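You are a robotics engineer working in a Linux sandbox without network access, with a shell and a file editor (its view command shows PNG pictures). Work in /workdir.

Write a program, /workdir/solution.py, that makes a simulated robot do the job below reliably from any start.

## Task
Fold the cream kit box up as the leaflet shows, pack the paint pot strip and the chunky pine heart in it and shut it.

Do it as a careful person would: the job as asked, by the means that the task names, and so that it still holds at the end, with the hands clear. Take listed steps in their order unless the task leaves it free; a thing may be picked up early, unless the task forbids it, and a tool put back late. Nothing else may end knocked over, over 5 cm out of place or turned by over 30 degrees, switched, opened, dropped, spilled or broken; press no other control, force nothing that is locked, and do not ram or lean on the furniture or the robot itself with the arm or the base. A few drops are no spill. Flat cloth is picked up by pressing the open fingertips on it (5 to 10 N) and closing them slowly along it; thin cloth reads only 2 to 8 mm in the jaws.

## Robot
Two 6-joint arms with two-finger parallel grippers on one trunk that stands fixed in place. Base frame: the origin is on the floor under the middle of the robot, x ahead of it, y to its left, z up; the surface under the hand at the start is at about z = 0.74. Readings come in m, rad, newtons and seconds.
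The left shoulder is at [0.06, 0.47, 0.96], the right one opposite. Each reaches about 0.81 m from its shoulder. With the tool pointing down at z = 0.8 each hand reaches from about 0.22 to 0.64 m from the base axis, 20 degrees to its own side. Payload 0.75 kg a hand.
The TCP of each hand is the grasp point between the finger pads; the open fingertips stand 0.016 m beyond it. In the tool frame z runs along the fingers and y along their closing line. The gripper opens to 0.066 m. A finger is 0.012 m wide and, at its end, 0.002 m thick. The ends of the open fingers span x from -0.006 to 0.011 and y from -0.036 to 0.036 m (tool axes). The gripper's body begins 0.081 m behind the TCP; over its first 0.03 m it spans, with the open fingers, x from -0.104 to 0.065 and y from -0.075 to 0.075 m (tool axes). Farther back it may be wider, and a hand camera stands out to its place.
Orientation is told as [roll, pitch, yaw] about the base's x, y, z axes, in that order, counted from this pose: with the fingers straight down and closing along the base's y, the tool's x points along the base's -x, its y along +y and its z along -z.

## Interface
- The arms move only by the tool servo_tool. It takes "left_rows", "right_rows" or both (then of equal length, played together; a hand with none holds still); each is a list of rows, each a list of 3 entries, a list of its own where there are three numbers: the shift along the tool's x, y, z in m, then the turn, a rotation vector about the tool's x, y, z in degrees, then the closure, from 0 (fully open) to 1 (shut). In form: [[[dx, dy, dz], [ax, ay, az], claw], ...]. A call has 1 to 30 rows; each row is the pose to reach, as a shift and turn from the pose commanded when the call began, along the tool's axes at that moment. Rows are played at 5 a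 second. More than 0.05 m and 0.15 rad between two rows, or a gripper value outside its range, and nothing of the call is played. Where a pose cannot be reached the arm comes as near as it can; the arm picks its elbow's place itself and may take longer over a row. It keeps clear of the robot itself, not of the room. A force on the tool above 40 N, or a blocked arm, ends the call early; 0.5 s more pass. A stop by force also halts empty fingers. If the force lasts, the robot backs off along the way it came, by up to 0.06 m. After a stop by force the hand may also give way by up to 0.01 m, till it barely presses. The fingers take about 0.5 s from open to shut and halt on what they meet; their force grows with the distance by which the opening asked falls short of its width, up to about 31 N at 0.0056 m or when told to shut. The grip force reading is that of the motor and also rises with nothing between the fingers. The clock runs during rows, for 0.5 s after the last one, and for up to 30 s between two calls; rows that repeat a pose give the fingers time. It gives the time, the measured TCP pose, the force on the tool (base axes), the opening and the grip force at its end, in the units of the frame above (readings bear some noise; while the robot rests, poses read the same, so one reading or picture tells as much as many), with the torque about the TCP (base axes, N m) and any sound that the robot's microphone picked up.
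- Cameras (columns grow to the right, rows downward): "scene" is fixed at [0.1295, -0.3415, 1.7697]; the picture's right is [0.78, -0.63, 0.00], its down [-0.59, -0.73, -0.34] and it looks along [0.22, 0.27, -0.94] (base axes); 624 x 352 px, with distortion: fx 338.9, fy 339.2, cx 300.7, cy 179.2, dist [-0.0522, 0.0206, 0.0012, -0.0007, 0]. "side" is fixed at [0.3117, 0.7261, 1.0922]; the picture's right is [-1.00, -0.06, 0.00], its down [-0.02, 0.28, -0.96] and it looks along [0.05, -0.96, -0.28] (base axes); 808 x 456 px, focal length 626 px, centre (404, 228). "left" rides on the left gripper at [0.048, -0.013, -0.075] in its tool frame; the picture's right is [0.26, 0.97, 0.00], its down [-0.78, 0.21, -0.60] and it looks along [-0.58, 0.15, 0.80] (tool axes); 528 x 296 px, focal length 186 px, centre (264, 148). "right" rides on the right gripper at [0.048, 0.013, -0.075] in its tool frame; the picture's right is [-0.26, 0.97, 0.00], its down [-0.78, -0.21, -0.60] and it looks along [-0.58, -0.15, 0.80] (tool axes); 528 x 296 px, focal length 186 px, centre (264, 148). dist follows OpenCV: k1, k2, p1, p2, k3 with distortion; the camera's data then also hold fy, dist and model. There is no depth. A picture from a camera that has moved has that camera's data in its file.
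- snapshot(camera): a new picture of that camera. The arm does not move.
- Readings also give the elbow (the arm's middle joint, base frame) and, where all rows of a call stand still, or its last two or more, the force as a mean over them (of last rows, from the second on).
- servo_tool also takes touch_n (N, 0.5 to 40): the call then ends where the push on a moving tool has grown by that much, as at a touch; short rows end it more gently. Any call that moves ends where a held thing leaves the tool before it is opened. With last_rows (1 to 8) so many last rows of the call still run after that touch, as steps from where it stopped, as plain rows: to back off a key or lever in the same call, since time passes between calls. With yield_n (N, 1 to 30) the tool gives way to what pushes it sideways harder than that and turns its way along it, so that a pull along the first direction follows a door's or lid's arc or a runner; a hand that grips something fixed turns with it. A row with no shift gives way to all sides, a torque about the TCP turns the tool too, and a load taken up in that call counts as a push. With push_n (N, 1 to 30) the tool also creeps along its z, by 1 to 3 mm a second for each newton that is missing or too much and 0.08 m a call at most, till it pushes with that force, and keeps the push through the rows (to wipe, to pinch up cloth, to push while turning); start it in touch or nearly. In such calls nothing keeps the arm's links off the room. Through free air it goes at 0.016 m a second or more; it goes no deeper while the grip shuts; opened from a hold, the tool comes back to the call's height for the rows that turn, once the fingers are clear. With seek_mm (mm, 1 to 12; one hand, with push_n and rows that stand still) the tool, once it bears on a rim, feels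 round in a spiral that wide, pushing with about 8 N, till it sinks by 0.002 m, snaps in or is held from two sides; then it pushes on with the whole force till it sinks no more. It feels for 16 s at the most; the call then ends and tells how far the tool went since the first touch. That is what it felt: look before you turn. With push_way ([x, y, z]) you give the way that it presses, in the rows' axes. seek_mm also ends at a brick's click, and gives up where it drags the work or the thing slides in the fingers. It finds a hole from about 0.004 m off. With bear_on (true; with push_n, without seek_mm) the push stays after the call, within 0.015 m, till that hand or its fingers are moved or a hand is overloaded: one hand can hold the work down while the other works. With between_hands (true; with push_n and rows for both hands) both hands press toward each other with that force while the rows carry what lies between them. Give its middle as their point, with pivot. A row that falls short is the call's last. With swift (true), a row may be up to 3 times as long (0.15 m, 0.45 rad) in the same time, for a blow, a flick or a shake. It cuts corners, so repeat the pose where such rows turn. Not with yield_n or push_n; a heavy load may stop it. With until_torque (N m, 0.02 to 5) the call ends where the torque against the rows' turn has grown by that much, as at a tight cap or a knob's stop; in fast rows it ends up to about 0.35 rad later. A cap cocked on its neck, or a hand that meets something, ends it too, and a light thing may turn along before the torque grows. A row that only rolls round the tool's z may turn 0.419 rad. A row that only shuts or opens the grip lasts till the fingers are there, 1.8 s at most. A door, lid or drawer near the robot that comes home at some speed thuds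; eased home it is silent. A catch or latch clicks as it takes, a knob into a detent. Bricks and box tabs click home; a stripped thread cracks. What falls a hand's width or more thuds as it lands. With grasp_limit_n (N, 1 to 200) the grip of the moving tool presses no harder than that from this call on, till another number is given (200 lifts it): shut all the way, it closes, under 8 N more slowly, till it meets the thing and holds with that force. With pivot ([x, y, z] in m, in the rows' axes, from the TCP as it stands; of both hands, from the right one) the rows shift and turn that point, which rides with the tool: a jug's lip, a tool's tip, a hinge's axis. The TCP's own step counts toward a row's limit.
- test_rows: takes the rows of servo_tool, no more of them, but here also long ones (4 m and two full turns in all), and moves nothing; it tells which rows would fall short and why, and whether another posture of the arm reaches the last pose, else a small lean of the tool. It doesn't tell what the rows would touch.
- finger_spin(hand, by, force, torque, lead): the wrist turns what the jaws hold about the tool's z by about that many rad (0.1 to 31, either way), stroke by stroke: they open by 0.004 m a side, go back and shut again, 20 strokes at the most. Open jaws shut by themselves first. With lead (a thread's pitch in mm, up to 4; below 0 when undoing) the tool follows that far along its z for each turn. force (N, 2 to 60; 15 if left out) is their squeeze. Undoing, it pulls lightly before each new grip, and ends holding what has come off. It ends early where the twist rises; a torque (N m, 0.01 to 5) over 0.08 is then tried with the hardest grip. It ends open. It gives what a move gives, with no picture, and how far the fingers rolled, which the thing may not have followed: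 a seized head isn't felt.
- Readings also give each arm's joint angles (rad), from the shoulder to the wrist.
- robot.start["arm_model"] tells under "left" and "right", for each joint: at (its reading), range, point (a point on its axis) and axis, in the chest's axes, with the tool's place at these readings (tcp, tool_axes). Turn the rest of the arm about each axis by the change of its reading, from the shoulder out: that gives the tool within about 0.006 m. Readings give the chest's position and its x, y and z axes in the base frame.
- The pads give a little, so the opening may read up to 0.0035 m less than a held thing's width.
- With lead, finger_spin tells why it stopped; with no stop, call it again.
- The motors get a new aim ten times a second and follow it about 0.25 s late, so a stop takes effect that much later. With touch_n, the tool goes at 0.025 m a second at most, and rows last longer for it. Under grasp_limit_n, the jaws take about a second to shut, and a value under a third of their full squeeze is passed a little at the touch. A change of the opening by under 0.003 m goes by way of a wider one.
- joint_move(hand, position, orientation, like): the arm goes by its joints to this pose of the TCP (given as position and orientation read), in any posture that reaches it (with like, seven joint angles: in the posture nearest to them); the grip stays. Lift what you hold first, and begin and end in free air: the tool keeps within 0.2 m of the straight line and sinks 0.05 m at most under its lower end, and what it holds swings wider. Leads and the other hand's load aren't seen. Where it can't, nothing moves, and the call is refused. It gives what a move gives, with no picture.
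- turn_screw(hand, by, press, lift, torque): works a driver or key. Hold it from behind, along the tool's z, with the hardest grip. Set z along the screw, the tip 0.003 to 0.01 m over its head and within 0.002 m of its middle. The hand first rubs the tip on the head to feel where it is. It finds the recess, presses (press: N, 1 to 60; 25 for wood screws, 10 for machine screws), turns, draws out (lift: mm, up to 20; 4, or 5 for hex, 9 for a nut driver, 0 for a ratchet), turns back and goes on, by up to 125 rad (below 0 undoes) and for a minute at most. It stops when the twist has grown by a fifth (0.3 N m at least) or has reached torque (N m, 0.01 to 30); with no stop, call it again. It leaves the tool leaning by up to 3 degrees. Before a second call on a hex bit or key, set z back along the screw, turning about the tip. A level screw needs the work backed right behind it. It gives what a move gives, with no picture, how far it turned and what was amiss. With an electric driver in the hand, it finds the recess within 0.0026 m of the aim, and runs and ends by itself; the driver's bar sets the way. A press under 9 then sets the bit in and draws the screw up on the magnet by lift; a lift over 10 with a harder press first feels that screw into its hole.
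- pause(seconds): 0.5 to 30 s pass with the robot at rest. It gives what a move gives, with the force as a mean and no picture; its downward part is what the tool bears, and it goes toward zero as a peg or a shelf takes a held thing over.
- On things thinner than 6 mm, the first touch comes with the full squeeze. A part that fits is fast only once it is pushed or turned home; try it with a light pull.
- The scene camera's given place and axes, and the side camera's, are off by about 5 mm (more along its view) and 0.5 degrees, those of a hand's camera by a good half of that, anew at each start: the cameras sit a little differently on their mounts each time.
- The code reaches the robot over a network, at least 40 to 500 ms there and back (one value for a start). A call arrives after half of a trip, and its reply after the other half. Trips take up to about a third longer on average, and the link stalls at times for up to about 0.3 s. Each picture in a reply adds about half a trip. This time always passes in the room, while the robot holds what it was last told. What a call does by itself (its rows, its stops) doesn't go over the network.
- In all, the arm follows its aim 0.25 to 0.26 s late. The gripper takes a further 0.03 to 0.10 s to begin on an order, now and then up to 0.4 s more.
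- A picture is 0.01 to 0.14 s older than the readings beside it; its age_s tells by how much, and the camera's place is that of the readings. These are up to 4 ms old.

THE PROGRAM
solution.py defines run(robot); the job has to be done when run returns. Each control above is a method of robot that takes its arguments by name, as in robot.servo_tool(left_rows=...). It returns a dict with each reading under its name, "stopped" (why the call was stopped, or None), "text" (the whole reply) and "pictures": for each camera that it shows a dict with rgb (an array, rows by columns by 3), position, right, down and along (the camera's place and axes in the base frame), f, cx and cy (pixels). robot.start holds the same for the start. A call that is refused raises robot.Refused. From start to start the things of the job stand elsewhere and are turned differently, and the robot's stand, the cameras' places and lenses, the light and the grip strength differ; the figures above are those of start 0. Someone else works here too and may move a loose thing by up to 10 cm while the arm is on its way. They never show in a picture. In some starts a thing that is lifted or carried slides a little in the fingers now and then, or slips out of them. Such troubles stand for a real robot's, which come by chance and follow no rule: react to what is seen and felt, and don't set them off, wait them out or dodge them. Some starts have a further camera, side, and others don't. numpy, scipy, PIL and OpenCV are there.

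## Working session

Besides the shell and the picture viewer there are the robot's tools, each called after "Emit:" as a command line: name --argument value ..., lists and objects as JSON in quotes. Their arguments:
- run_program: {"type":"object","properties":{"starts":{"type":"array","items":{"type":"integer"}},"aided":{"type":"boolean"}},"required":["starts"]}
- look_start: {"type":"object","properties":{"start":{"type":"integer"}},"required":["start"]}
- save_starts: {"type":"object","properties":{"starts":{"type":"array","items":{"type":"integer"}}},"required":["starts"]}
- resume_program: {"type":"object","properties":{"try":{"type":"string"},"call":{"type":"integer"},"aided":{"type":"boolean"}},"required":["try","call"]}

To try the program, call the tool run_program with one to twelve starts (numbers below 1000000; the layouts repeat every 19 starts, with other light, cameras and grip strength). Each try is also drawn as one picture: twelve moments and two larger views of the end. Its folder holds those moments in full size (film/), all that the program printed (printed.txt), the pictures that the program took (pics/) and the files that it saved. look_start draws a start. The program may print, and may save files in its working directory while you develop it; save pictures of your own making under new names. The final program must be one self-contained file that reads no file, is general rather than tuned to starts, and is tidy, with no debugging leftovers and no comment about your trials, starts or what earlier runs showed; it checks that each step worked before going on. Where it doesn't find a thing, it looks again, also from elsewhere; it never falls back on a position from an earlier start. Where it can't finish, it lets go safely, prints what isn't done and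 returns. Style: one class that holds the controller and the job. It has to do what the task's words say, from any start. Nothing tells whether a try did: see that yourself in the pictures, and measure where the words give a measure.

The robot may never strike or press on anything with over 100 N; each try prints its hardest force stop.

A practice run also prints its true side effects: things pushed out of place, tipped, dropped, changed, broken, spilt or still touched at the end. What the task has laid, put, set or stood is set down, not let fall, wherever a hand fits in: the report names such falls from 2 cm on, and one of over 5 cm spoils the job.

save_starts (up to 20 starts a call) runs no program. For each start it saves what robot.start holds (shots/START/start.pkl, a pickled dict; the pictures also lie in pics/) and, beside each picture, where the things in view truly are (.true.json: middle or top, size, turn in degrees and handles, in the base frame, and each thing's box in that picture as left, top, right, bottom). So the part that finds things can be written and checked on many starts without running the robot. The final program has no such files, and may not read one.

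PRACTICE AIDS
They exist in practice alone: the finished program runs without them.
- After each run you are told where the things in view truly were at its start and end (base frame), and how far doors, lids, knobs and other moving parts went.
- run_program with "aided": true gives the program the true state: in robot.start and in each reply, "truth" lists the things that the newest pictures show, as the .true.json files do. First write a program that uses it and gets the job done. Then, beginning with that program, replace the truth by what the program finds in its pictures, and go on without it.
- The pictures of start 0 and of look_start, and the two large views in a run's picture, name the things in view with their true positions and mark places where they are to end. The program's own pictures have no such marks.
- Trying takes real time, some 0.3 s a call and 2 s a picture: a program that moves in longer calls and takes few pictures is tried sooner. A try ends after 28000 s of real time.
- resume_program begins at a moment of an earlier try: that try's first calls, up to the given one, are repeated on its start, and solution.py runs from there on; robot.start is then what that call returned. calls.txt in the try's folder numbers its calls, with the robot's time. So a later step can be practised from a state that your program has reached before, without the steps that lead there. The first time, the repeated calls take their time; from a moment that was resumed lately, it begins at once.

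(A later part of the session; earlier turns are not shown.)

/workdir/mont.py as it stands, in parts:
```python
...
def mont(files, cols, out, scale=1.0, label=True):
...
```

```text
truly, at the start (base frame, m): cream kit box middle [0.414, -0.297, 0.741], turned 161.0 degrees; paint pot strip middle [0.465, 0.059, 0.752], turned -176.0 degrees; cream kit box inside top [0.414, -0.298, 0.742], turned 161.0 degrees; chunky pine heart middle [0.332, 0.068, 0.75], turned 47.0 degrees; cream kit box right side middle [0.317, -0.264, 0.741], turned to -0.0 degrees (shut 90.0, open 0.0); cream kit box right front ear middle [0.351, -0.163, 0.741], turned to -0.0 degrees (shut 90.0, open 0.0); cream kit box front wall middle [0.448, -0.195, 0.741], turned to -0.0 degrees (shut 90.0, open 0.0); cream kit box wall top middle [0.457, -0.167, 0.741], turned to -0.0 degrees (shut 90.0, open 0.0); cream kit box inner wall middle [0.466, -0.14, 0.741], turned to -0.0 degrees (shut 90.0, open 0.0); cream kit box right back ear middle [0.283, -0.365, 0.741], turned to 0.0 degrees (shut 90.0, open 0.0); cream kit box back wall middle [0.38, -0.398, 0.741], turned to -0.0 degrees (shut 90.0, open 0.0); cream kit box left side middle [0.511, -0.329, 0.741], turned to -0.0 degrees (shut 90.0, open 0.0); cream kit box left front ear middle [0.545, -0.228, 0.741], turned to -0.0 degrees (shut 90.0, open 0.0); cream kit box left back ear middle [0.477, -0.43, 0.741], turned to 0.0 degrees (shut 90.0, open 0.0); cream kit box right lid wing middle [0.258, -0.469, 0.741], turned to 0.0 degrees (shut 90.0, open 0.0); cream kit box lid middle [0.347, -0.495, 0.741], turned to 0.0 degrees (shut 90.0, open 0.0)
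truly, at the end (base frame, m): cream kit box middle [0.344, -0.025, 0.741], turned 178.0 degrees; paint pot strip middle [0.339, -0.053, 0.754], turned 177.0 degrees; cream kit box inside top [0.344, -0.027, 0.742], turned 178.0 degrees; chunky pine heart middle [0.335, 0.003, 0.752], turned -136.0 degrees; cream kit box back wall middle [0.341, -0.107, 0.768], turned to 87.8 degrees (shut 90.0, open 0.0); cream kit box right back ear middle [0.294, -0.101, 0.767], turned to 89.5 degrees (shut 90.0, open 0.0); cream kit box left back ear middle [0.389, -0.104, 0.767], turned to 89.5 degrees (shut 90.0, open 0.0); cream kit box wall top middle [0.346, 0.053, 0.794], turned to 92.8 degrees (shut 90.0, open 0.0); blue sock middle [0.599, 0.29, 0.744], its own corners (two of the hem, then the upper outer ends) [[0.458, 0.327, 0.745], [0.591, 0.224, 0.745], [0.751, 0.297, 0.746], [0.724, 0.347, 0.747]], the middle of its top edge [0.571, 0.295, 0.741], 100% lying open; cream kit box front wall middle [0.346, 0.056, 0.768], turned to 89.5 degrees (shut 90.0, open 0.0); cream kit box right front ear middle [0.3, 0.054, 0.767], turned to 89.6 degrees (shut 90.0, open 0.0); cream kit box inner wall middle [0.346, 0.05, 0.768], turned to 86.5 degrees (shut 90.0, open 0.0); cream kit box lid flap middle [0.346, 0.046, 0.766], turned to 85.5 degrees (shut 90.0, open 0.0); cream kit box left front ear middle [0.393, 0.051, 0.767], turned to 89.6 degrees (shut 90.0, open 0.0); cream kit box lid middle [0.344, -0.031, 0.791], turned to 94.3 degrees (shut 90.0, open 0.0); blue sock middle [0.599, 0.195, 0.744], its own corners (two of the hem, then the upper outer ends) [[0.458, 0.232, 0.745], [0.591, 0.129, 0.745], [0.751, 0.202, 0.746], [0.724, 0.252, 0.747]], the middle of its top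 edge [0.571, 0.2, 0.741], 100% lying open
truly, parts that move: cream kit box right side turns from 90 (shut) to 0 (open) degrees: -0 at the start, -0 to 152.2 on the way, 90.9 at the end; cream kit box right front ear turns from 90 (shut) to 0 (open) degrees: -0 at the start, -45.2 to 162.4 on the way, 89.6 at the end; cream kit box front wall turns from 90 (shut) to 0 (open) degrees: -0 at the start, -1.3 to 90.5 on the way, 89.5 at the end; cream kit box wall top turns from 90 (shut) to 0 (open) degrees: -0 at the start, -0.4 to 95.8 on the way, 92.8 at the end; cream kit box inner wall turns from 90 (shut) to 0 (open) degrees: -0 at the start, -0.2 to 147.9 on the way, 86.5 at the end; cream kit box right back ear turns from 90 (shut) to 0 (open) degrees: 0 at the start, -45.1 to 162.4 on the way, 89.5 at the end; cream kit box back wall turns from 90 (shut) to 0 (open) degrees: -0 at the start, -5.1 to 88.4 on the way, 87.8 at the end; cream kit box left side turns from 90 (shut) to 0 (open) degrees: -0 at the start, -0 to 149.1 on the way, 89.9 at the end

start 311: the program ran to its end; ended at 1301 s after 680 calls; force stops 0; side effects: none; picture: runs/106_start311/film.png
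truly, at the start (base frame, m): cream kit box middle [0.417, -0.063, 0.741], turned -165.0 degrees; paint pot strip middle [0.696, 0.164, 0.752], turned -79.0 degrees; cream kit box inside top [0.417, -0.064, 0.742], turned -165.0 degrees; chunky pine heart middle [0.308, 0.175, 0.75], turned -155.0 degrees; cream kit box right side middle [0.318, -0.09, 0.741], turned to -0.0 degrees (shut 90.0, open 0.0); cream kit box right back ear middle [0.346, -0.193, 0.741], turned to 0.0 degrees (shut 90.0, open 0.0); cream kit box right front ear middle [0.29, 0.013, 0.741], turned to -0.0 degrees (shut 90.0, open 0.0); cream kit box back wall middle [0.445, -0.166, 0.741], turned to -0.0 degrees (shut 90.0, open 0.0); cream kit box front wall middle [0.389, 0.04, 0.741], turned to -0.0 degrees (shut 90.0, open 0.0); cream kit box wall top middle [0.381, 0.068, 0.741], turned to -0.0 degrees (shut 90.0, open 0.0); cream kit box left side middle [0.516, -0.036, 0.741], turned to -0.0 degrees (shut 90.0, open 0.0); cream kit box inner wall middle [0.373, 0.096, 0.741], turned to -0.0 degrees (shut 90.0, open 0.0); cream kit box right lid wing middle [0.383, -0.293, 0.741], turned to 0.0 degrees (shut 90.0, open 0.0); cream kit box left back ear middle [0.544, -0.139, 0.741], turned to 0.0 degrees (shut 90.0, open 0.0); cream kit box left front ear middle [0.487, 0.067, 0.741], turned to -0.0 degrees (shut 90.0, open 0.0); cream kit box lid middle [0.472, -0.265, 0.741], turned to 0.0 degrees (shut 90.0, open 0.0)
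truly, at the end (base frame, m): cream kit box middle [0.342, -0.025, 0.741], turned 177.0 degrees; paint pot strip middle [0.339, -0.053, 0.754], turned 176.0 degrees; cream kit box inside top [0.342, -0.026, 0.742], turned 177.0 degrees; chunky pine heart middle [0.334, -0.001, 0.752], turned -136.0 degrees; cream kit box back wall middle [0.338, -0.106, 0.768], turned to 87.7 degrees (shut 90.0, open 0.0); cream kit box right back ear middle [0.292, -0.101, 0.767], turned to 89.5 degrees (shut 90.0, open 0.0); cream kit box left back ear middle [0.386, -0.105, 0.768], turned to 89.5 degrees (shut 90.0, open 0.0); cream kit box wall top middle [0.345, 0.053, 0.794], turned to 92.7 degrees (shut 90.0, open 0.0); cream kit box right front ear middle [0.299, 0.055, 0.767], turned to 89.6 degrees (shut 90.0, open 0.0); cream kit box front wall middle [0.346, 0.056, 0.768], turned to 89.5 degrees (shut 90.0, open 0.0); cream kit box inner wall middle [0.345, 0.05, 0.768], turned to 86.5 degrees (shut 90.0, open 0.0); cream kit box lid flap middle [0.345, 0.046, 0.767], turned to 85.9 degrees (shut 90.0, open 0.0); cream kit box lid middle [0.342, -0.031, 0.791], turned to 93.9 degrees (shut 90.0, open 0.0); cream kit box left front ear middle [0.392, 0.051, 0.768], turned to 89.6 degrees (shut 90.0, open 0.0); cream kit box right lid wing middle [0.27, -0.025, 0.771], turned to 89.8 degrees (shut 90.0, open 0.0); blue sock middle [0.649, 0.39, 0.744], its own corners (two of the hem, then the upper outer ends) [[0.508, 0.428, 0.745], [0.641, 0.325, 0.745], [0.801, 0.397, 0.746], [0.774, 0.448, 0.747]], the middle of its top edge [0.621, 0.395, 0.741], 100% lying open
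truly, parts that move: cream kit box right side turns from 90 (shut) to 0 (open) degrees: -0 at the start, -0 to 153.6 on the way, 91.3 at the end; cream kit box right back ear turns from 90 (shut) to 0 (open) degrees: 0 at the start, -50.5 to 161.3 on the way, 89.5 at the end; cream kit box right front ear turns from 90 (shut) to 0 (open) degrees: -0 at the start, -50.6 to 162.3 on the way, 89.6 at the end; cream kit box back wall turns from 90 (shut) to 0 (open) degrees: -0 at the start, -6.7 to 87.7 on the way, 87.7 at the end; cream kit box front wall turns from 90 (shut) to 0 (open) degrees: -0 at the start, -0.8 to 90.5 on the way, 89.5 at the end; cream kit box wall top turns from 90 (shut) to 0 (open) degrees: -0 at the start, -1.4 to 95.8 on the way, 92.7 at the end; cream kit box left side turns from 90 (shut) to 0 (open) degrees: -0 at the start, -0 to 149.3 on the way, 89.6 at the end; cream kit box inner wall turns from 90 (shut) to 0 (open) degrees: -0 at the start, -0.2 to 142.4 on the way, 86.5 at the end
```

```bash
cd /workdir; cmp sol.py solution.py && echo same; for d in runs/106_start*; do echo "$d printed: $(wc -c < $d/printed.txt) $(head -c 200 $d/printed.txt)"; done; ls runs/106_start302/pics/*.png | tail -22 | xargs -n1 basename | tr '\n' ' '; ls runs/106_start302/film; cat mont.py
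```

```text
same
runs/106_start300 printed: 0 
runs/106_start301 printed: 0 
runs/106_start302 printed: 0 
runs/106_start303 printed: 0 
runs/106_start304 printed: 0 
runs/106_start305 printed: 0 
runs/106_start306 printed: 0 
runs/106_start307 printed: 0 
runs/106_start308 printed: 0 
runs/106_start309 printed: 0 
runs/106_start310 printed: 0 
runs/106_start311 printed: 0 
567_right.png 569_right.png 577_right.png 579_right.png 588_right.png 590_right.png 598_right.png 603_scene.png 605_left.png 607_left.png 609_left.png 617_left.png 619_left.png 621_left.png 623_left.png 632_left.png 636_left.png 637_right.png 649_left.png 663_left.png 664_right.png 666_left.png 00_0s.png
01_49s.png
02_80s.png
03_122s.png
04_187s.png
05_298s.png
06_459s.png
07_604s.png
08_746s.png
09_873s.png
10_1076s.png
11_1265s.png
import cv2, numpy as np, sys
def mont(files, cols, out, scale=1.0, label=True):
    ims=[]
    for f in files:
        im=cv2.imread(f) if isinstance(f,str) else f
        if im is None: im=np.zeros((100,100,3),np.uint8)
        if scale!=1: im=cv2.resize(im,None,fx=scale,fy=scale,interpolation=cv2.INTER_CUBIC if scale>1 else cv2.INTER_AREA)
        im=im.copy()
        if label and isinstance(f,str): cv2.putText(im,f[-28:],(3,12),cv2.FONT_HERSHEY_SIMPLEX,0.4,(0,255,255),1)
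        ims.append(im)
    h=max(i.shape[0] for i in ims); w=max(i.shape[1] for i in ims)
    rows=(len(ims)+cols-1)//cols
    M=np.zeros((rows*h,cols*w,3),np.uint8)
    for k,i in enumerate(ims):
        r,c=divmod(k,cols); M[r*h:r*h+i.shape[0],c*w:c*w+i.shape[1]]=i
    cv2.imwrite(out,M)
if __name__=='__main__':
    mont(sys.argv[4:],int(sys.argv[2]),sys.argv[1],float(sys.argv[3]))
```

View /workdir/runs/106_start302/film.png

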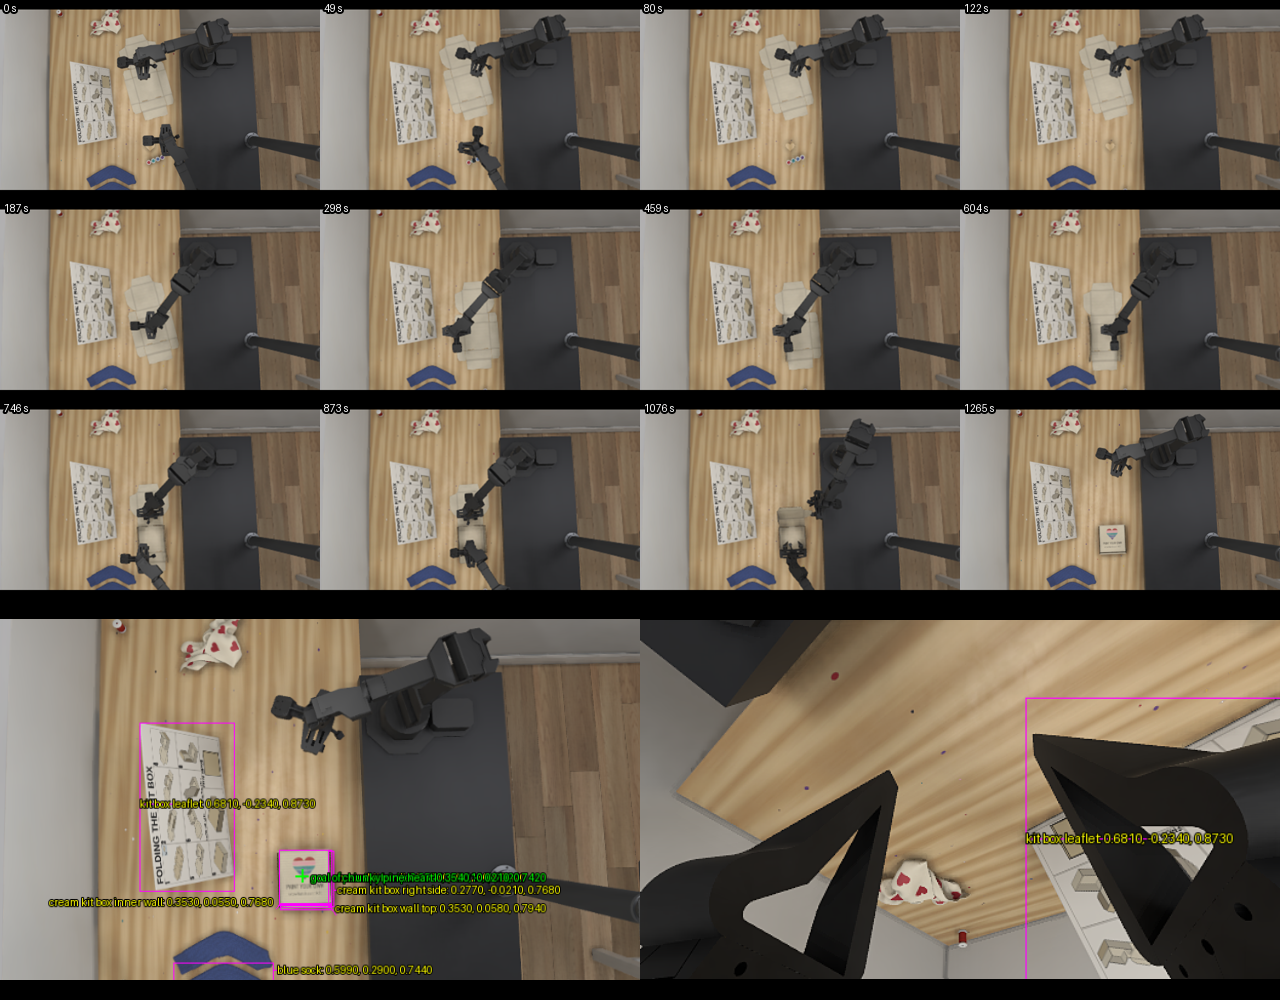

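```bash
cd /workdir && cat > ends.py <<'E'
import sys,glob,cv2,numpy as np
from mont import mont
ims=[]
for d in sorted(glob.glob(f'runs/{sys.argv[1]}_start*')):
    L=sorted(glob.glob(d+'/pics/*_left.png'),key=lambda f:int(f.split('/')[-1].split('_')[0]))
    for f in (L[-5],L[-1]):
        im=cv2.imread(f)[:, 90:440]; cv2.putText(im.copy(),'',(0,0),0,1,(0,0,0)); im=np.ascontiguousarray(im)
        cv2.putText(im,d.split('start')[1]+' '+f.split('/')[-1][:4],(3,14),cv2.FONT_HERSHEY_SIMPLEX,0.5,(0,255,255),1); ims.append(im[:230])
mont(ims,6,'v/a.png',0.85,False)
E
python3 ends.py 106
```

```text
(no output)
```

View /workdir/v/a.png

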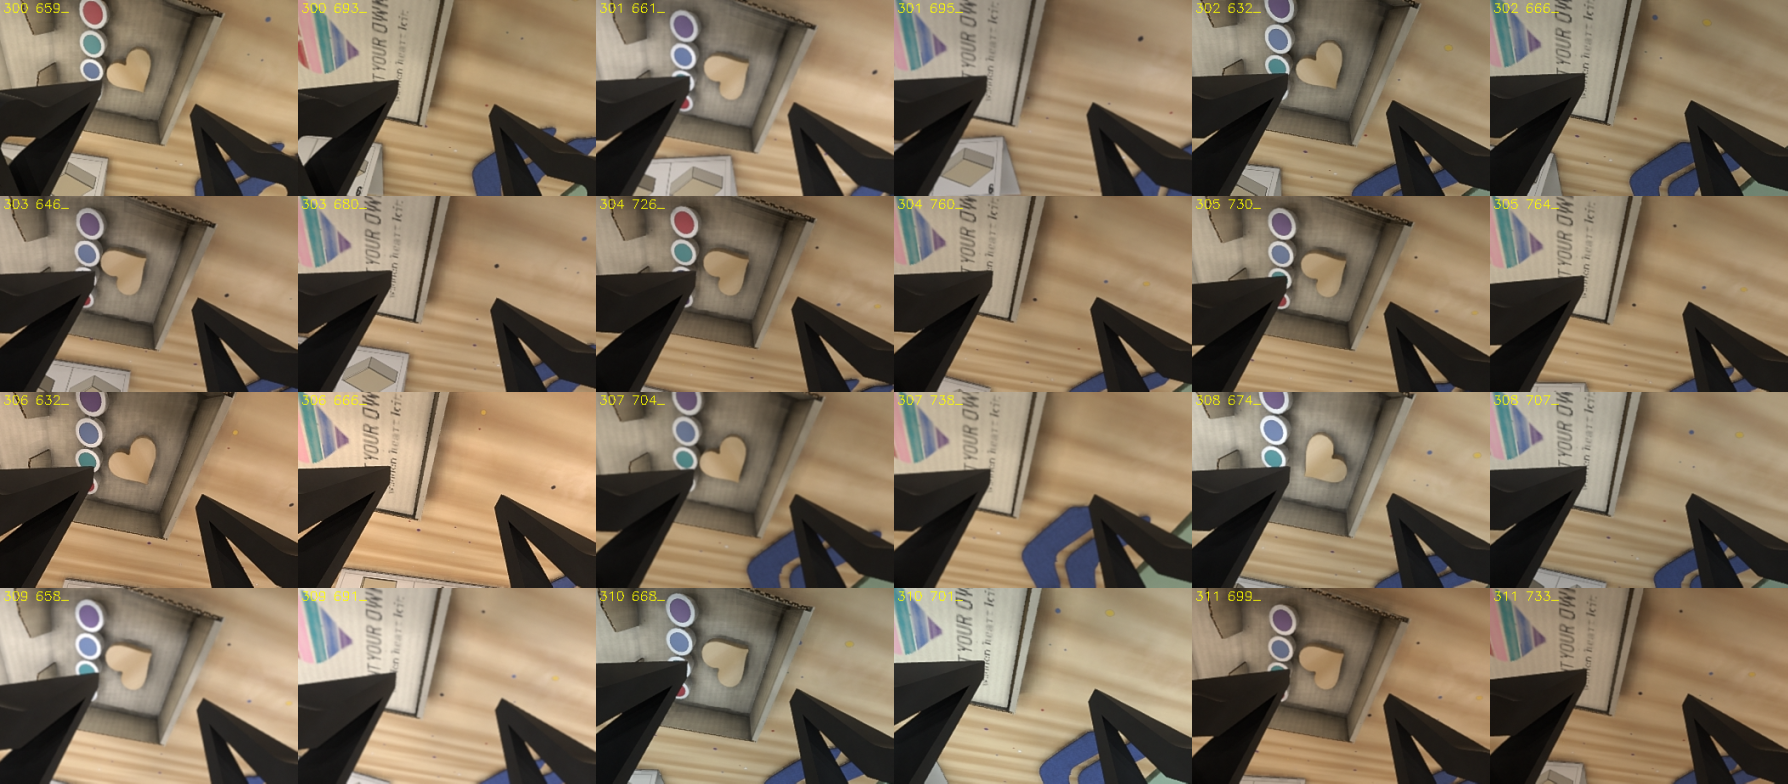

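Emit:
run_program --starts '[312,313,314,315,316,317,318,326,336,334,353,372]'

```text
start 312: the program ran to its end; ended at 1132 s after 643 calls; force stops 0; side effects: none; picture: runs/107_start312/film.png
truly, at the start (base frame, m): cream kit box middle [0.416, -0.164, 0.741], turned 164.0 degrees; paint pot strip middle [0.528, 0.185, 0.752], turned 98.0 degrees; cream kit box inside top [0.416, -0.166, 0.742], turned 164.0 degrees; chunky pine heart middle [0.292, 0.105, 0.75], turned 92.0 degrees; cream kit box back wall middle [0.387, -0.267, 0.741], turned to -0.0 degrees (shut 90.0, open 0.0); cream kit box right back ear middle [0.289, -0.239, 0.741], turned to 0.0 degrees (shut 90.0, open 0.0); cream kit box right side middle [0.317, -0.136, 0.741], turned to -0.0 degrees (shut 90.0, open 0.0); cream kit box right front ear middle [0.346, -0.033, 0.741], turned to -0.0 degrees (shut 90.0, open 0.0); cream kit box lid middle [0.359, -0.366, 0.741], turned to 0.0 degrees (shut 90.0, open 0.0); cream kit box right lid wing middle [0.269, -0.344, 0.741], turned to 0.0 degrees (shut 90.0, open 0.0); cream kit box inner wall middle [0.461, -0.005, 0.741], turned to -0.0 degrees (shut 90.0, open 0.0); cream kit box left back ear middle [0.486, -0.294, 0.741], turned to 0.0 degrees (shut 90.0, open 0.0); cream kit box wall top middle [0.453, -0.033, 0.741], turned to -0.0 degrees (shut 90.0, open 0.0); cream kit box left side middle [0.515, -0.192, 0.741], turned to -0.0 degrees (shut 90.0, open 0.0); cream kit box front wall middle [0.445, -0.061, 0.741], turned to -0.0 degrees (shut 90.0, open 0.0); cream kit box left lid wing middle [0.447, -0.394, 0.741], turned to 0.0 degrees (shut 90.0, open 0.0)
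truly, at the end (base frame, m): cream kit box middle [0.347, -0.026, 0.741], turned 178.0 degrees; paint pot strip middle [0.339, -0.054, 0.754], turned -2.0 degrees; cream kit box inside top [0.347, -0.027, 0.742], turned 178.0 degrees; chunky pine heart middle [0.339, -0.001, 0.752], turned -136.0 degrees; cream kit box back wall middle [0.344, -0.107, 0.768], turned to 87.7 degrees (shut 90.0, open 0.0); cream kit box left back ear middle [0.391, -0.105, 0.768], turned to 89.5 degrees (shut 90.0, open 0.0); blue sock middle [0.599, 0.44, 0.744], its own corners (two of the hem, then the upper outer ends) [[0.458, 0.478, 0.745], [0.591, 0.375, 0.745], [0.751, 0.447, 0.746], [0.724, 0.498, 0.747]], the middle of its top edge [0.57, 0.445, 0.741], 100% lying open; blue sock middle [0.599, 0.345, 0.744], its own corners (two of the hem, then the upper outer ends) [[0.458, 0.383, 0.745], [0.591, 0.28, 0.745], [0.751, 0.352, 0.746], [0.724, 0.403, 0.747]], the middle of its top edge [0.571, 0.35, 0.741], 100% lying open; cream kit box wall top middle [0.35, 0.052, 0.794], turned to 93.1 degrees (shut 90.0, open 0.0); cream kit box right front ear middle [0.303, 0.054, 0.768], turned to 89.6 degrees (shut 90.0, open 0.0); cream kit box front wall middle [0.35, 0.055, 0.768], turned to 89.5 degrees (shut 90.0, open 0.0); cream kit box inner wall middle [0.349, 0.049, 0.768], turned to 86.1 degrees (shut 90.0, open 0.0); cream kit box lid flap middle [0.349, 0.045, 0.767], turned to 85.7 degrees (shut 90.0, open 0.0); cream kit box left front ear middle [0.397, 0.05, 0.768], turned to 89.6 degrees (shut 90.0, open 0.0); cream kit box lid middle [0.346, -0.032, 0.791], turned to 94.1 degrees (shut 90.0, open 0.0); tea towel middle [0.607, -0.6, 0.761], its own corners [[0.721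, -0.511, 0.754], [0.718, -0.597, 0.75], [0.511, -0.692, 0.741], [0.638, -0.559, 0.786]], 21% lying open
truly, parts that move: cream kit box back wall turns from 90 (shut) to 0 (open) degrees: -0 at the start, -4.6 to 87.7 on the way, 87.7 at the end; cream kit box right back ear turns from 90 (shut) to 0 (open) degrees: 0 at the start, -48.6 to 161.4 on the way, 89.5 at the end; cream kit box right side turns from 90 (shut) to 0 (open) degrees: -0 at the start, -0 to 153.4 on the way, 89.7 at the end; cream kit box right front ear turns from 90 (shut) to 0 (open) degrees: -0 at the start, -48.7 to 162.5 on the way, 89.6 at the end; cream kit box lid turns from 90 (shut) to 0 (open) degrees: 0 at the start, -0.8 to 104.5 on the way, 94.1 at the end; cream kit box right lid wing turns from 90 (shut) to 0 (open) degrees: 0 at the start, 0 to 155.2 on the way, 88.9 at the end; cream kit box inner wall turns from 90 (shut) to 0 (open) degrees: -0 at the start, -0.2 to 144.5 on the way, 86.1 at the end; cream kit box left back ear turns from 90 (shut) to 0 (open) degrees: 0 at the start, -34.3 to 163.8 on the way, 89.5 at the end

start 313: the program ran to its end; ended at 311 s after 170 calls; force stops 1, the hardest at 48 N; side effects: paint pot strip was let fall 3 cm into its place; picture: runs/107_start313/film.png
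truly, at the start (base frame, m): cream kit box middle [0.316, -0.032, 0.741], turned 169.0 degrees; paint pot strip middle [0.411, 0.261, 0.752], turned -72.0 degrees; cream kit box inside top [0.316, -0.034, 0.742], turned 169.0 degrees; chunky pine heart middle [0.313, 0.252, 0.75], turned 165.0 degrees; cream kit box left side middle [0.417, -0.051, 0.741], turned to -0.0 degrees (shut 90.0, open 0.0); cream kit box front wall middle [0.336, 0.073, 0.741], turned to -0.0 degrees (shut 90.0, open 0.0); cream kit box back wall middle [0.296, -0.137, 0.741], turned to -0.0 degrees (shut 90.0, open 0.0); cream kit box left front ear middle [0.437, 0.054, 0.741], turned to -0.0 degrees (shut 90.0, open 0.0); cream kit box left back ear middle [0.397, -0.156, 0.741], turned to 0.0 degrees (shut 90.0, open 0.0); cream kit box inner wall middle [0.347, 0.13, 0.741], turned to 0.0 degrees (shut 90.0, open 0.0); cream kit box right side middle [0.215, -0.013, 0.741], turned to -0.0 degrees (shut 90.0, open 0.0); cream kit box wall top middle [0.341, 0.102, 0.741], turned to -0.0 degrees (shut 90.0, open 0.0); blue sock middle [0.549, 0.345, 0.744], its own corners (two of the hem, then the upper outer ends) [[0.408, 0.382, 0.745], [0.541, 0.279, 0.745], [0.701, 0.352, 0.746], [0.674, 0.402, 0.747]], the middle of its top edge [0.521, 0.35, 0.741], 100% lying open; cream kit box right front ear middle [0.235, 0.092, 0.741], turned to -0.0 degrees (shut 90.0, open 0.0); cream kit box right back ear middle [0.196, -0.118, 0.741], turned to 0.0 degrees (shut 90.0, open 0.0); cream kit box lid middle [0.277, -0.238, 0.741], turned to 0.0 degrees (shut 90.0, open 0.0)
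truly, at the end (base frame, m): cream kit box middle [0.316, -0.032, 0.741], turned 169.0 degrees; paint pot strip middle [0.251, 0.339, 0.753], turned -72.0 degrees; cream kit box inside top [0.316, -0.034, 0.742], turned 169.0 degrees; chunky pine heart middle [0.313, 0.252, 0.75], turned 165.0 degrees; cream kit box lid flap middle [0.259, -0.334, 0.741], turned to 0.0 degrees (shut 90.0, open 0.0); cream kit box left lid wing middle [0.368, -0.259, 0.741], turned to 0.0 degrees (shut 90.0, open 0.0); cream kit box lid middle [0.277, -0.238, 0.741], turned to 0.0 degrees (shut 90.0, open 0.0); cream kit box right lid wing middle [0.186, -0.224, 0.741], turned to 0.0 degrees (shut 90.0, open 0.0); blue sock middle [0.549, 0.44, 0.744], its own corners (two of the hem, then the upper outer ends) [[0.408, 0.477, 0.745], [0.541, 0.374, 0.745], [0.701, 0.447, 0.746], [0.674, 0.497, 0.747]], the middle of its top edge [0.521, 0.445, 0.741], 100% lying open; cream kit box left back ear middle [0.397, -0.156, 0.741], turned to 0.0 degrees (shut 90.0, open 0.0); cream kit box back wall middle [0.296, -0.137, 0.741], turned to -0.0 degrees (shut 90.0, open 0.0); blue sock middle [0.549, 0.345, 0.744], its own corners (two of the hem, then the upper outer ends) [[0.408, 0.382, 0.745], [0.541, 0.279, 0.745], [0.701, 0.352, 0.746], [0.674, 0.402, 0.747]], the middle of its top edge [0.521, 0.35, 0.741], 100% lying open; cream kit box inner wall middle [0.347, 0.13, 0.741], turned to 0.0 degrees (shut 90.0, open 0.0); cream kit box right back ear middle [0.196, -0.118, 0.741], turned to 0.0 degrees (shut 90.0, open 0.0); cream kit box wall top middle [0.341, 0.102, 0.741], turned to -0.0 degrees (shut 90.0, open 0.0); tea towel middle [0.557, -0.6, 0.761], its own corners [[0.67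, -0.511, 0.754], [0.667, -0.597, 0.75], [0.461, -0.693, 0.741], [0.588, -0.559, 0.786]], 21% lying open
truly, parts that move: cream kit box left side turns from 90 (shut) to 0 (open) degrees: -0 at the start, -0 to -0 on the way, -0 at the end; cream kit box front wall turns from 90 (shut) to 0 (open) degrees: -0 at the start, -0 to -0 on the way, -0 at the end; cream kit box back wall turns from 90 (shut) to 0 (open) degrees: -0 at the start, -0 to -0 on the way, -0 at the end; cream kit box left front ear turns from 90 (shut) to 0 (open) degrees: -0 at the start, -0 to -0 on the way, -0 at the end; cream kit box left back ear turns from 90 (shut) to 0 (open) degrees: 0 at the start, 0 to 0 on the way, 0 at the end; cream kit box inner wall turns from 90 (shut) to 0 (open) degrees: 0 at the start, 0 to 0 on the way, 0 at the end; cream kit box right side turns from 90 (shut) to 0 (open) degrees: -0 at the start, -0 to -0 on the way, -0 at the end; cream kit box wall top turns from 90 (shut) to 0 (open) degrees: -0 at the start, -0 to -0 on the way, -0 at the end
Not done, because the paint pot strip is nowhere to be seen: clearing the work place; laying the box out; folding the sides up; folding the ears in; rolling the front wall over; folding the lid, its wings and its flap; packing the strip and the heart; shutting the lid

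start 314: the program ran to its end; ended at 1180 s after 638 calls; force stops 0; side effects: none; picture: runs/107_start314/film.png
truly, at the start (base frame, m): cream kit box middle [0.382, -0.011, 0.741], turned -172.0 degrees; paint pot strip middle [0.355, 0.302, 0.752], turned -99.0 degrees; cream kit box inside top [0.382, -0.012, 0.742], turned -172.0 degrees; chunky pine heart middle [0.459, 0.251, 0.75], turned 147.0 degrees; blue sock middle [0.549, 0.345, 0.744], its own corners (two of the hem, then the upper outer ends) [[0.408, 0.382, 0.745], [0.541, 0.279, 0.745], [0.701, 0.352, 0.746], [0.674, 0.402, 0.747]], the middle of its top edge [0.521, 0.35, 0.741], 100% lying open; blue sock middle [0.549, 0.44, 0.744], its own corners (two of the hem, then the upper outer ends) [[0.408, 0.477, 0.745], [0.541, 0.374, 0.745], [0.701, 0.447, 0.746], [0.674, 0.497, 0.747]], the middle of its top edge [0.521, 0.445, 0.741], 100% lying open; cream kit box right side middle [0.28, -0.025, 0.741], turned to -0.0 degrees (shut 90.0, open 0.0); cream kit box right back ear middle [0.295, -0.13, 0.741], turned to 0.0 degrees (shut 90.0, open 0.0); cream kit box right front ear middle [0.266, 0.081, 0.741], turned to -0.0 degrees (shut 90.0, open 0.0); cream kit box back wall middle [0.396, -0.117, 0.741], turned to -0.0 degrees (shut 90.0, open 0.0); cream kit box inner wall middle [0.359, 0.152, 0.741], turned to -0.0 degrees (shut 90.0, open 0.0); cream kit box front wall middle [0.367, 0.095, 0.741], turned to -0.0 degrees (shut 90.0, open 0.0); cream kit box wall top middle [0.363, 0.124, 0.741], turned to -0.0 degrees (shut 90.0, open 0.0); cream kit box left front ear middle [0.469, 0.109, 0.741], turned to -0.0 degrees (shut 90.0, open 0.0); cream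 kit box right lid wing middle [0.319, -0.235, 0.741], turned to 0.0 degrees (shut 90.0, open 0.0); cream kit box left side middle [0.484, 0.003, 0.741], turned to -0.0 degrees (shut 90.0, open 0.0)
truly, at the end (base frame, m): cream kit box middle [0.344, -0.022, 0.741], turned 177.0 degrees; paint pot strip middle [0.337, -0.051, 0.754], turned 176.0 degrees; cream kit box inside top [0.344, -0.024, 0.742], turned 177.0 degrees; chunky pine heart middle [0.351, 0.002, 0.752], turned 130.0 degrees; blue sock middle [0.549, 0.44, 0.744], its own corners (two of the hem, then the upper outer ends) [[0.408, 0.477, 0.745], [0.541, 0.374, 0.745], [0.701, 0.447, 0.746], [0.674, 0.497, 0.747]], the middle of its top edge [0.521, 0.445, 0.741], 100% lying open; blue sock middle [0.549, 0.345, 0.744], its own corners (two of the hem, then the upper outer ends) [[0.408, 0.382, 0.745], [0.541, 0.279, 0.745], [0.701, 0.352, 0.746], [0.674, 0.402, 0.747]], the middle of its top edge [0.521, 0.35, 0.741], 100% lying open; cream kit box back wall middle [0.34, -0.104, 0.768], turned to 87.7 degrees (shut 90.0, open 0.0); cream kit box right back ear middle [0.293, -0.098, 0.767], turned to 89.5 degrees (shut 90.0, open 0.0); cream kit box left back ear middle [0.388, -0.102, 0.768], turned to 89.5 degrees (shut 90.0, open 0.0); cream kit box wall top middle [0.347, 0.056, 0.794], turned to 93.1 degrees (shut 90.0, open 0.0); tea towel middle [0.557, -0.6, 0.761], its own corners [[0.67, -0.511, 0.754], [0.667, -0.597, 0.75], [0.461, -0.693, 0.741], [0.588, -0.559, 0.786]], 21% lying open; cream kit box right front ear middle [0.301, 0.058, 0.767], turned to 89.6 degrees (shut 90.0, open 0.0); cream kit box front wall middle [0.348, 0.059, 0.768], turned to 89.5 degrees (shut 90.0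, open 0.0); cream kit box inner wall middle [0.347, 0.052, 0.768], turned to 86.1 degrees (shut 90.0, open 0.0); cream kit box lid middle [0.344, -0.029, 0.792], turned to 93.6 degrees (shut 90.0, open 0.0); cream kit box lid flap middle [0.347, 0.048, 0.768], turned to 86.2 degrees (shut 90.0, open 0.0)
truly, parts that move: cream kit box right side turns from 90 (shut) to 0 (open) degrees: -0 at the start, -0 to 152.5 on the way, 90.5 at the end; cream kit box right back ear turns from 90 (shut) to 0 (open) degrees: 0 at the start, -44 to 162.7 on the way, 89.5 at the end; cream kit box right front ear turns from 90 (shut) to 0 (open) degrees: -0 at the start, -44 to 162.8 on the way, 89.6 at the end; cream kit box back wall turns from 90 (shut) to 0 (open) degrees: -0 at the start, -6.6 to 88 on the way, 87.7 at the end; cream kit box inner wall turns from 90 (shut) to 0 (open) degrees: -0 at the start, -0.1 to 145.3 on the way, 86.1 at the end; cream kit box front wall turns from 90 (shut) to 0 (open) degrees: -0 at the start, -0.2 to 90.5 on the way, 89.5 at the end; cream kit box wall top turns from 90 (shut) to 0 (open) degrees: -0 at the start, -0 to 95.7 on the way, 93.1 at the end; cream kit box left front ear turns from 90 (shut) to 0 (open) degrees: -0 at the start, -24.6 to 160.4 on the way, 89.6 at the end

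start 315: the program ran to its end; ended at 1224 s after 680 calls; force stops 0; side effects: none; picture: runs/107_start315/film.png
truly, at the start (base frame, m): cream kit box middle [0.401, -0.31, 0.741], turned -149.0 degrees; paint pot strip middle [0.445, 0.194, 0.752], turned 11.0 degrees; cream kit box inside top [0.402, -0.311, 0.742], turned -149.0 degrees; chunky pine heart middle [0.421, 0.01, 0.75], turned -87.0 degrees; cream kit box back wall middle [0.456, -0.402, 0.741], turned to -0.0 degrees (shut 90.0, open 0.0); cream kit box left side middle [0.489, -0.257, 0.741], turned to -0.0 degrees (shut 90.0, open 0.0); cream kit box right side middle [0.313, -0.362, 0.741], turned to -0.0 degrees (shut 90.0, open 0.0); cream kit box left back ear middle [0.543, -0.349, 0.741], turned to 0.0 degrees (shut 90.0, open 0.0); cream kit box right back ear middle [0.368, -0.454, 0.741], turned to 0.0 degrees (shut 90.0, open 0.0); cream kit box front wall middle [0.346, -0.218, 0.741], turned to -0.0 degrees (shut 90.0, open 0.0); cream kit box wall top middle [0.331, -0.193, 0.741], turned to -0.0 degrees (shut 90.0, open 0.0); cream kit box left front ear middle [0.434, -0.165, 0.741], turned to -0.0 degrees (shut 90.0, open 0.0); cream kit box lid middle [0.508, -0.49, 0.741], turned to 0.0 degrees (shut 90.0, open 0.0); cream kit box right front ear middle [0.258, -0.271, 0.741], turned to -0.0 degrees (shut 90.0, open 0.0); cream kit box left lid wing middle [0.59, -0.445, 0.741], turned to 0.0 degrees (shut 90.0, open 0.0); cream kit box inner wall middle [0.316, -0.168, 0.741], turned to -0.0 degrees (shut 90.0, open 0.0)
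truly, at the end (base frame, m): cream kit box middle [0.351, -0.028, 0.741], turned 178.0 degrees; paint pot strip middle [0.346, -0.055, 0.754], turned -2.0 degrees; cream kit box inside top [0.351, -0.029, 0.742], turned 178.0 degrees; chunky pine heart middle [0.356, 0.004, 0.752], turned 43.0 degrees; cream kit box back wall middle [0.349, -0.109, 0.768], turned to 87.7 degrees (shut 90.0, open 0.0); cream kit box right back ear middle [0.301, -0.104, 0.768], turned to 89.5 degrees (shut 90.0, open 0.0); cream kit box left back ear middle [0.396, -0.107, 0.768], turned to 89.5 degrees (shut 90.0, open 0.0); cream kit box wall top middle [0.354, 0.05, 0.794], turned to 92.8 degrees (shut 90.0, open 0.0); cream kit box right front ear middle [0.307, 0.052, 0.768], turned to 89.6 degrees (shut 90.0, open 0.0); cream kit box front wall middle [0.354, 0.053, 0.768], turned to 89.5 degrees (shut 90.0, open 0.0); cream kit box inner wall middle [0.354, 0.047, 0.768], turned to 86.4 degrees (shut 90.0, open 0.0); cream kit box lid flap middle [0.353, 0.043, 0.768], turned to 86.2 degrees (shut 90.0, open 0.0); cream kit box lid middle [0.351, -0.034, 0.792], turned to 93.6 degrees (shut 90.0, open 0.0); cream kit box left front ear middle [0.401, 0.049, 0.768], turned to 89.6 degrees (shut 90.0, open 0.0); cream kit box right lid wing middle [0.279, -0.028, 0.771], turned to 89.4 degrees (shut 90.0, open 0.0); cream kit box right side middle [0.275, -0.025, 0.768], turned to 89.6 degrees (shut 90.0, open 0.0)
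truly, parts that move: cream kit box back wall turns from 90 (shut) to 0 (open) degrees: -0 at the start, -1.9 to 87.7 on the way, 87.7 at the end; cream kit box left side turns from 90 (shut) to 0 (open) degrees: -0 at the start, -0 to 148.4 on the way, 89.6 at the end; cream kit box right side turns from 90 (shut) to 0 (open) degrees: -0 at the start, -0 to 149.9 on the way, 89.6 at the end; cream kit box left back ear turns from 90 (shut) to 0 (open) degrees: 0 at the start, -23.3 to 163.3 on the way, 89.5 at the end; cream kit box right back ear turns from 90 (shut) to 0 (open) degrees: 0 at the start, -34.5 to 161 on the way, 89.5 at the end; cream kit box front wall turns from 90 (shut) to 0 (open) degrees: -0 at the start, -0.2 to 90.6 on the way, 89.5 at the end; cream kit box wall top turns from 90 (shut) to 0 (open) degrees: -0 at the start, -0.6 to 95.3 on the way, 92.8 at the end; cream kit box left front ear turns from 90 (shut) to 0 (open) degrees: -0 at the start, -22.9 to 160.1 on the way, 89.6 at the end

start 316: the program ran to its end; ended at 1334 s after 687 calls; force stops 0; side effects: none; picture: runs/107_start316/film.png
truly, at the start (base frame, m): cream kit box middle [0.353, -0.227, 0.741], turned 156.0 degrees; paint pot strip middle [0.442, 0.055, 0.752], turned -139.0 degrees; cream kit box inside top [0.352, -0.228, 0.742], turned 156.0 degrees; chunky pine heart middle [0.336, 0.029, 0.75], turned -120.0 degrees; cream kit box back wall middle [0.309, -0.324, 0.741], turned to -0.0 degrees (shut 90.0, open 0.0); cream kit box left back ear middle [0.402, -0.366, 0.741], turned to 0.0 degrees (shut 90.0, open 0.0); cream kit box left side middle [0.446, -0.269, 0.741], turned to -0.0 degrees (shut 90.0, open 0.0);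 cream kit box right back ear middle [0.216, -0.282, 0.741], turned to 0.0 degrees (shut 90.0, open 0.0); cream kit box lid middle [0.267, -0.418, 0.741], turned to 0.0 degrees (shut 90.0, open 0.0); cream kit box right side middle [0.259, -0.185, 0.741], turned to -0.0 degrees (shut 90.0, open 0.0); cream kit box left lid wing middle [0.35, -0.459, 0.741], turned to 0.0 degrees (shut 90.0, open 0.0); cream kit box front wall middle [0.397, -0.129, 0.741], turned to -0.0 degrees (shut 90.0, open 0.0); cream kit box left front ear middle [0.49, -0.172, 0.741], turned to -0.0 degrees (shut 90.0, open 0.0); kit box leaflet middle [0.626, -0.232, 0.873], turned -102.0 degrees; cream kit box right lid wing middle [0.181, -0.383, 0.741], turned to 0.0 degrees (shut 90.0, open 0.0); cream kit box wall top middle [0.409, -0.103, 0.741], turned to -0.0 degrees (shut 90.0, open 0.0)
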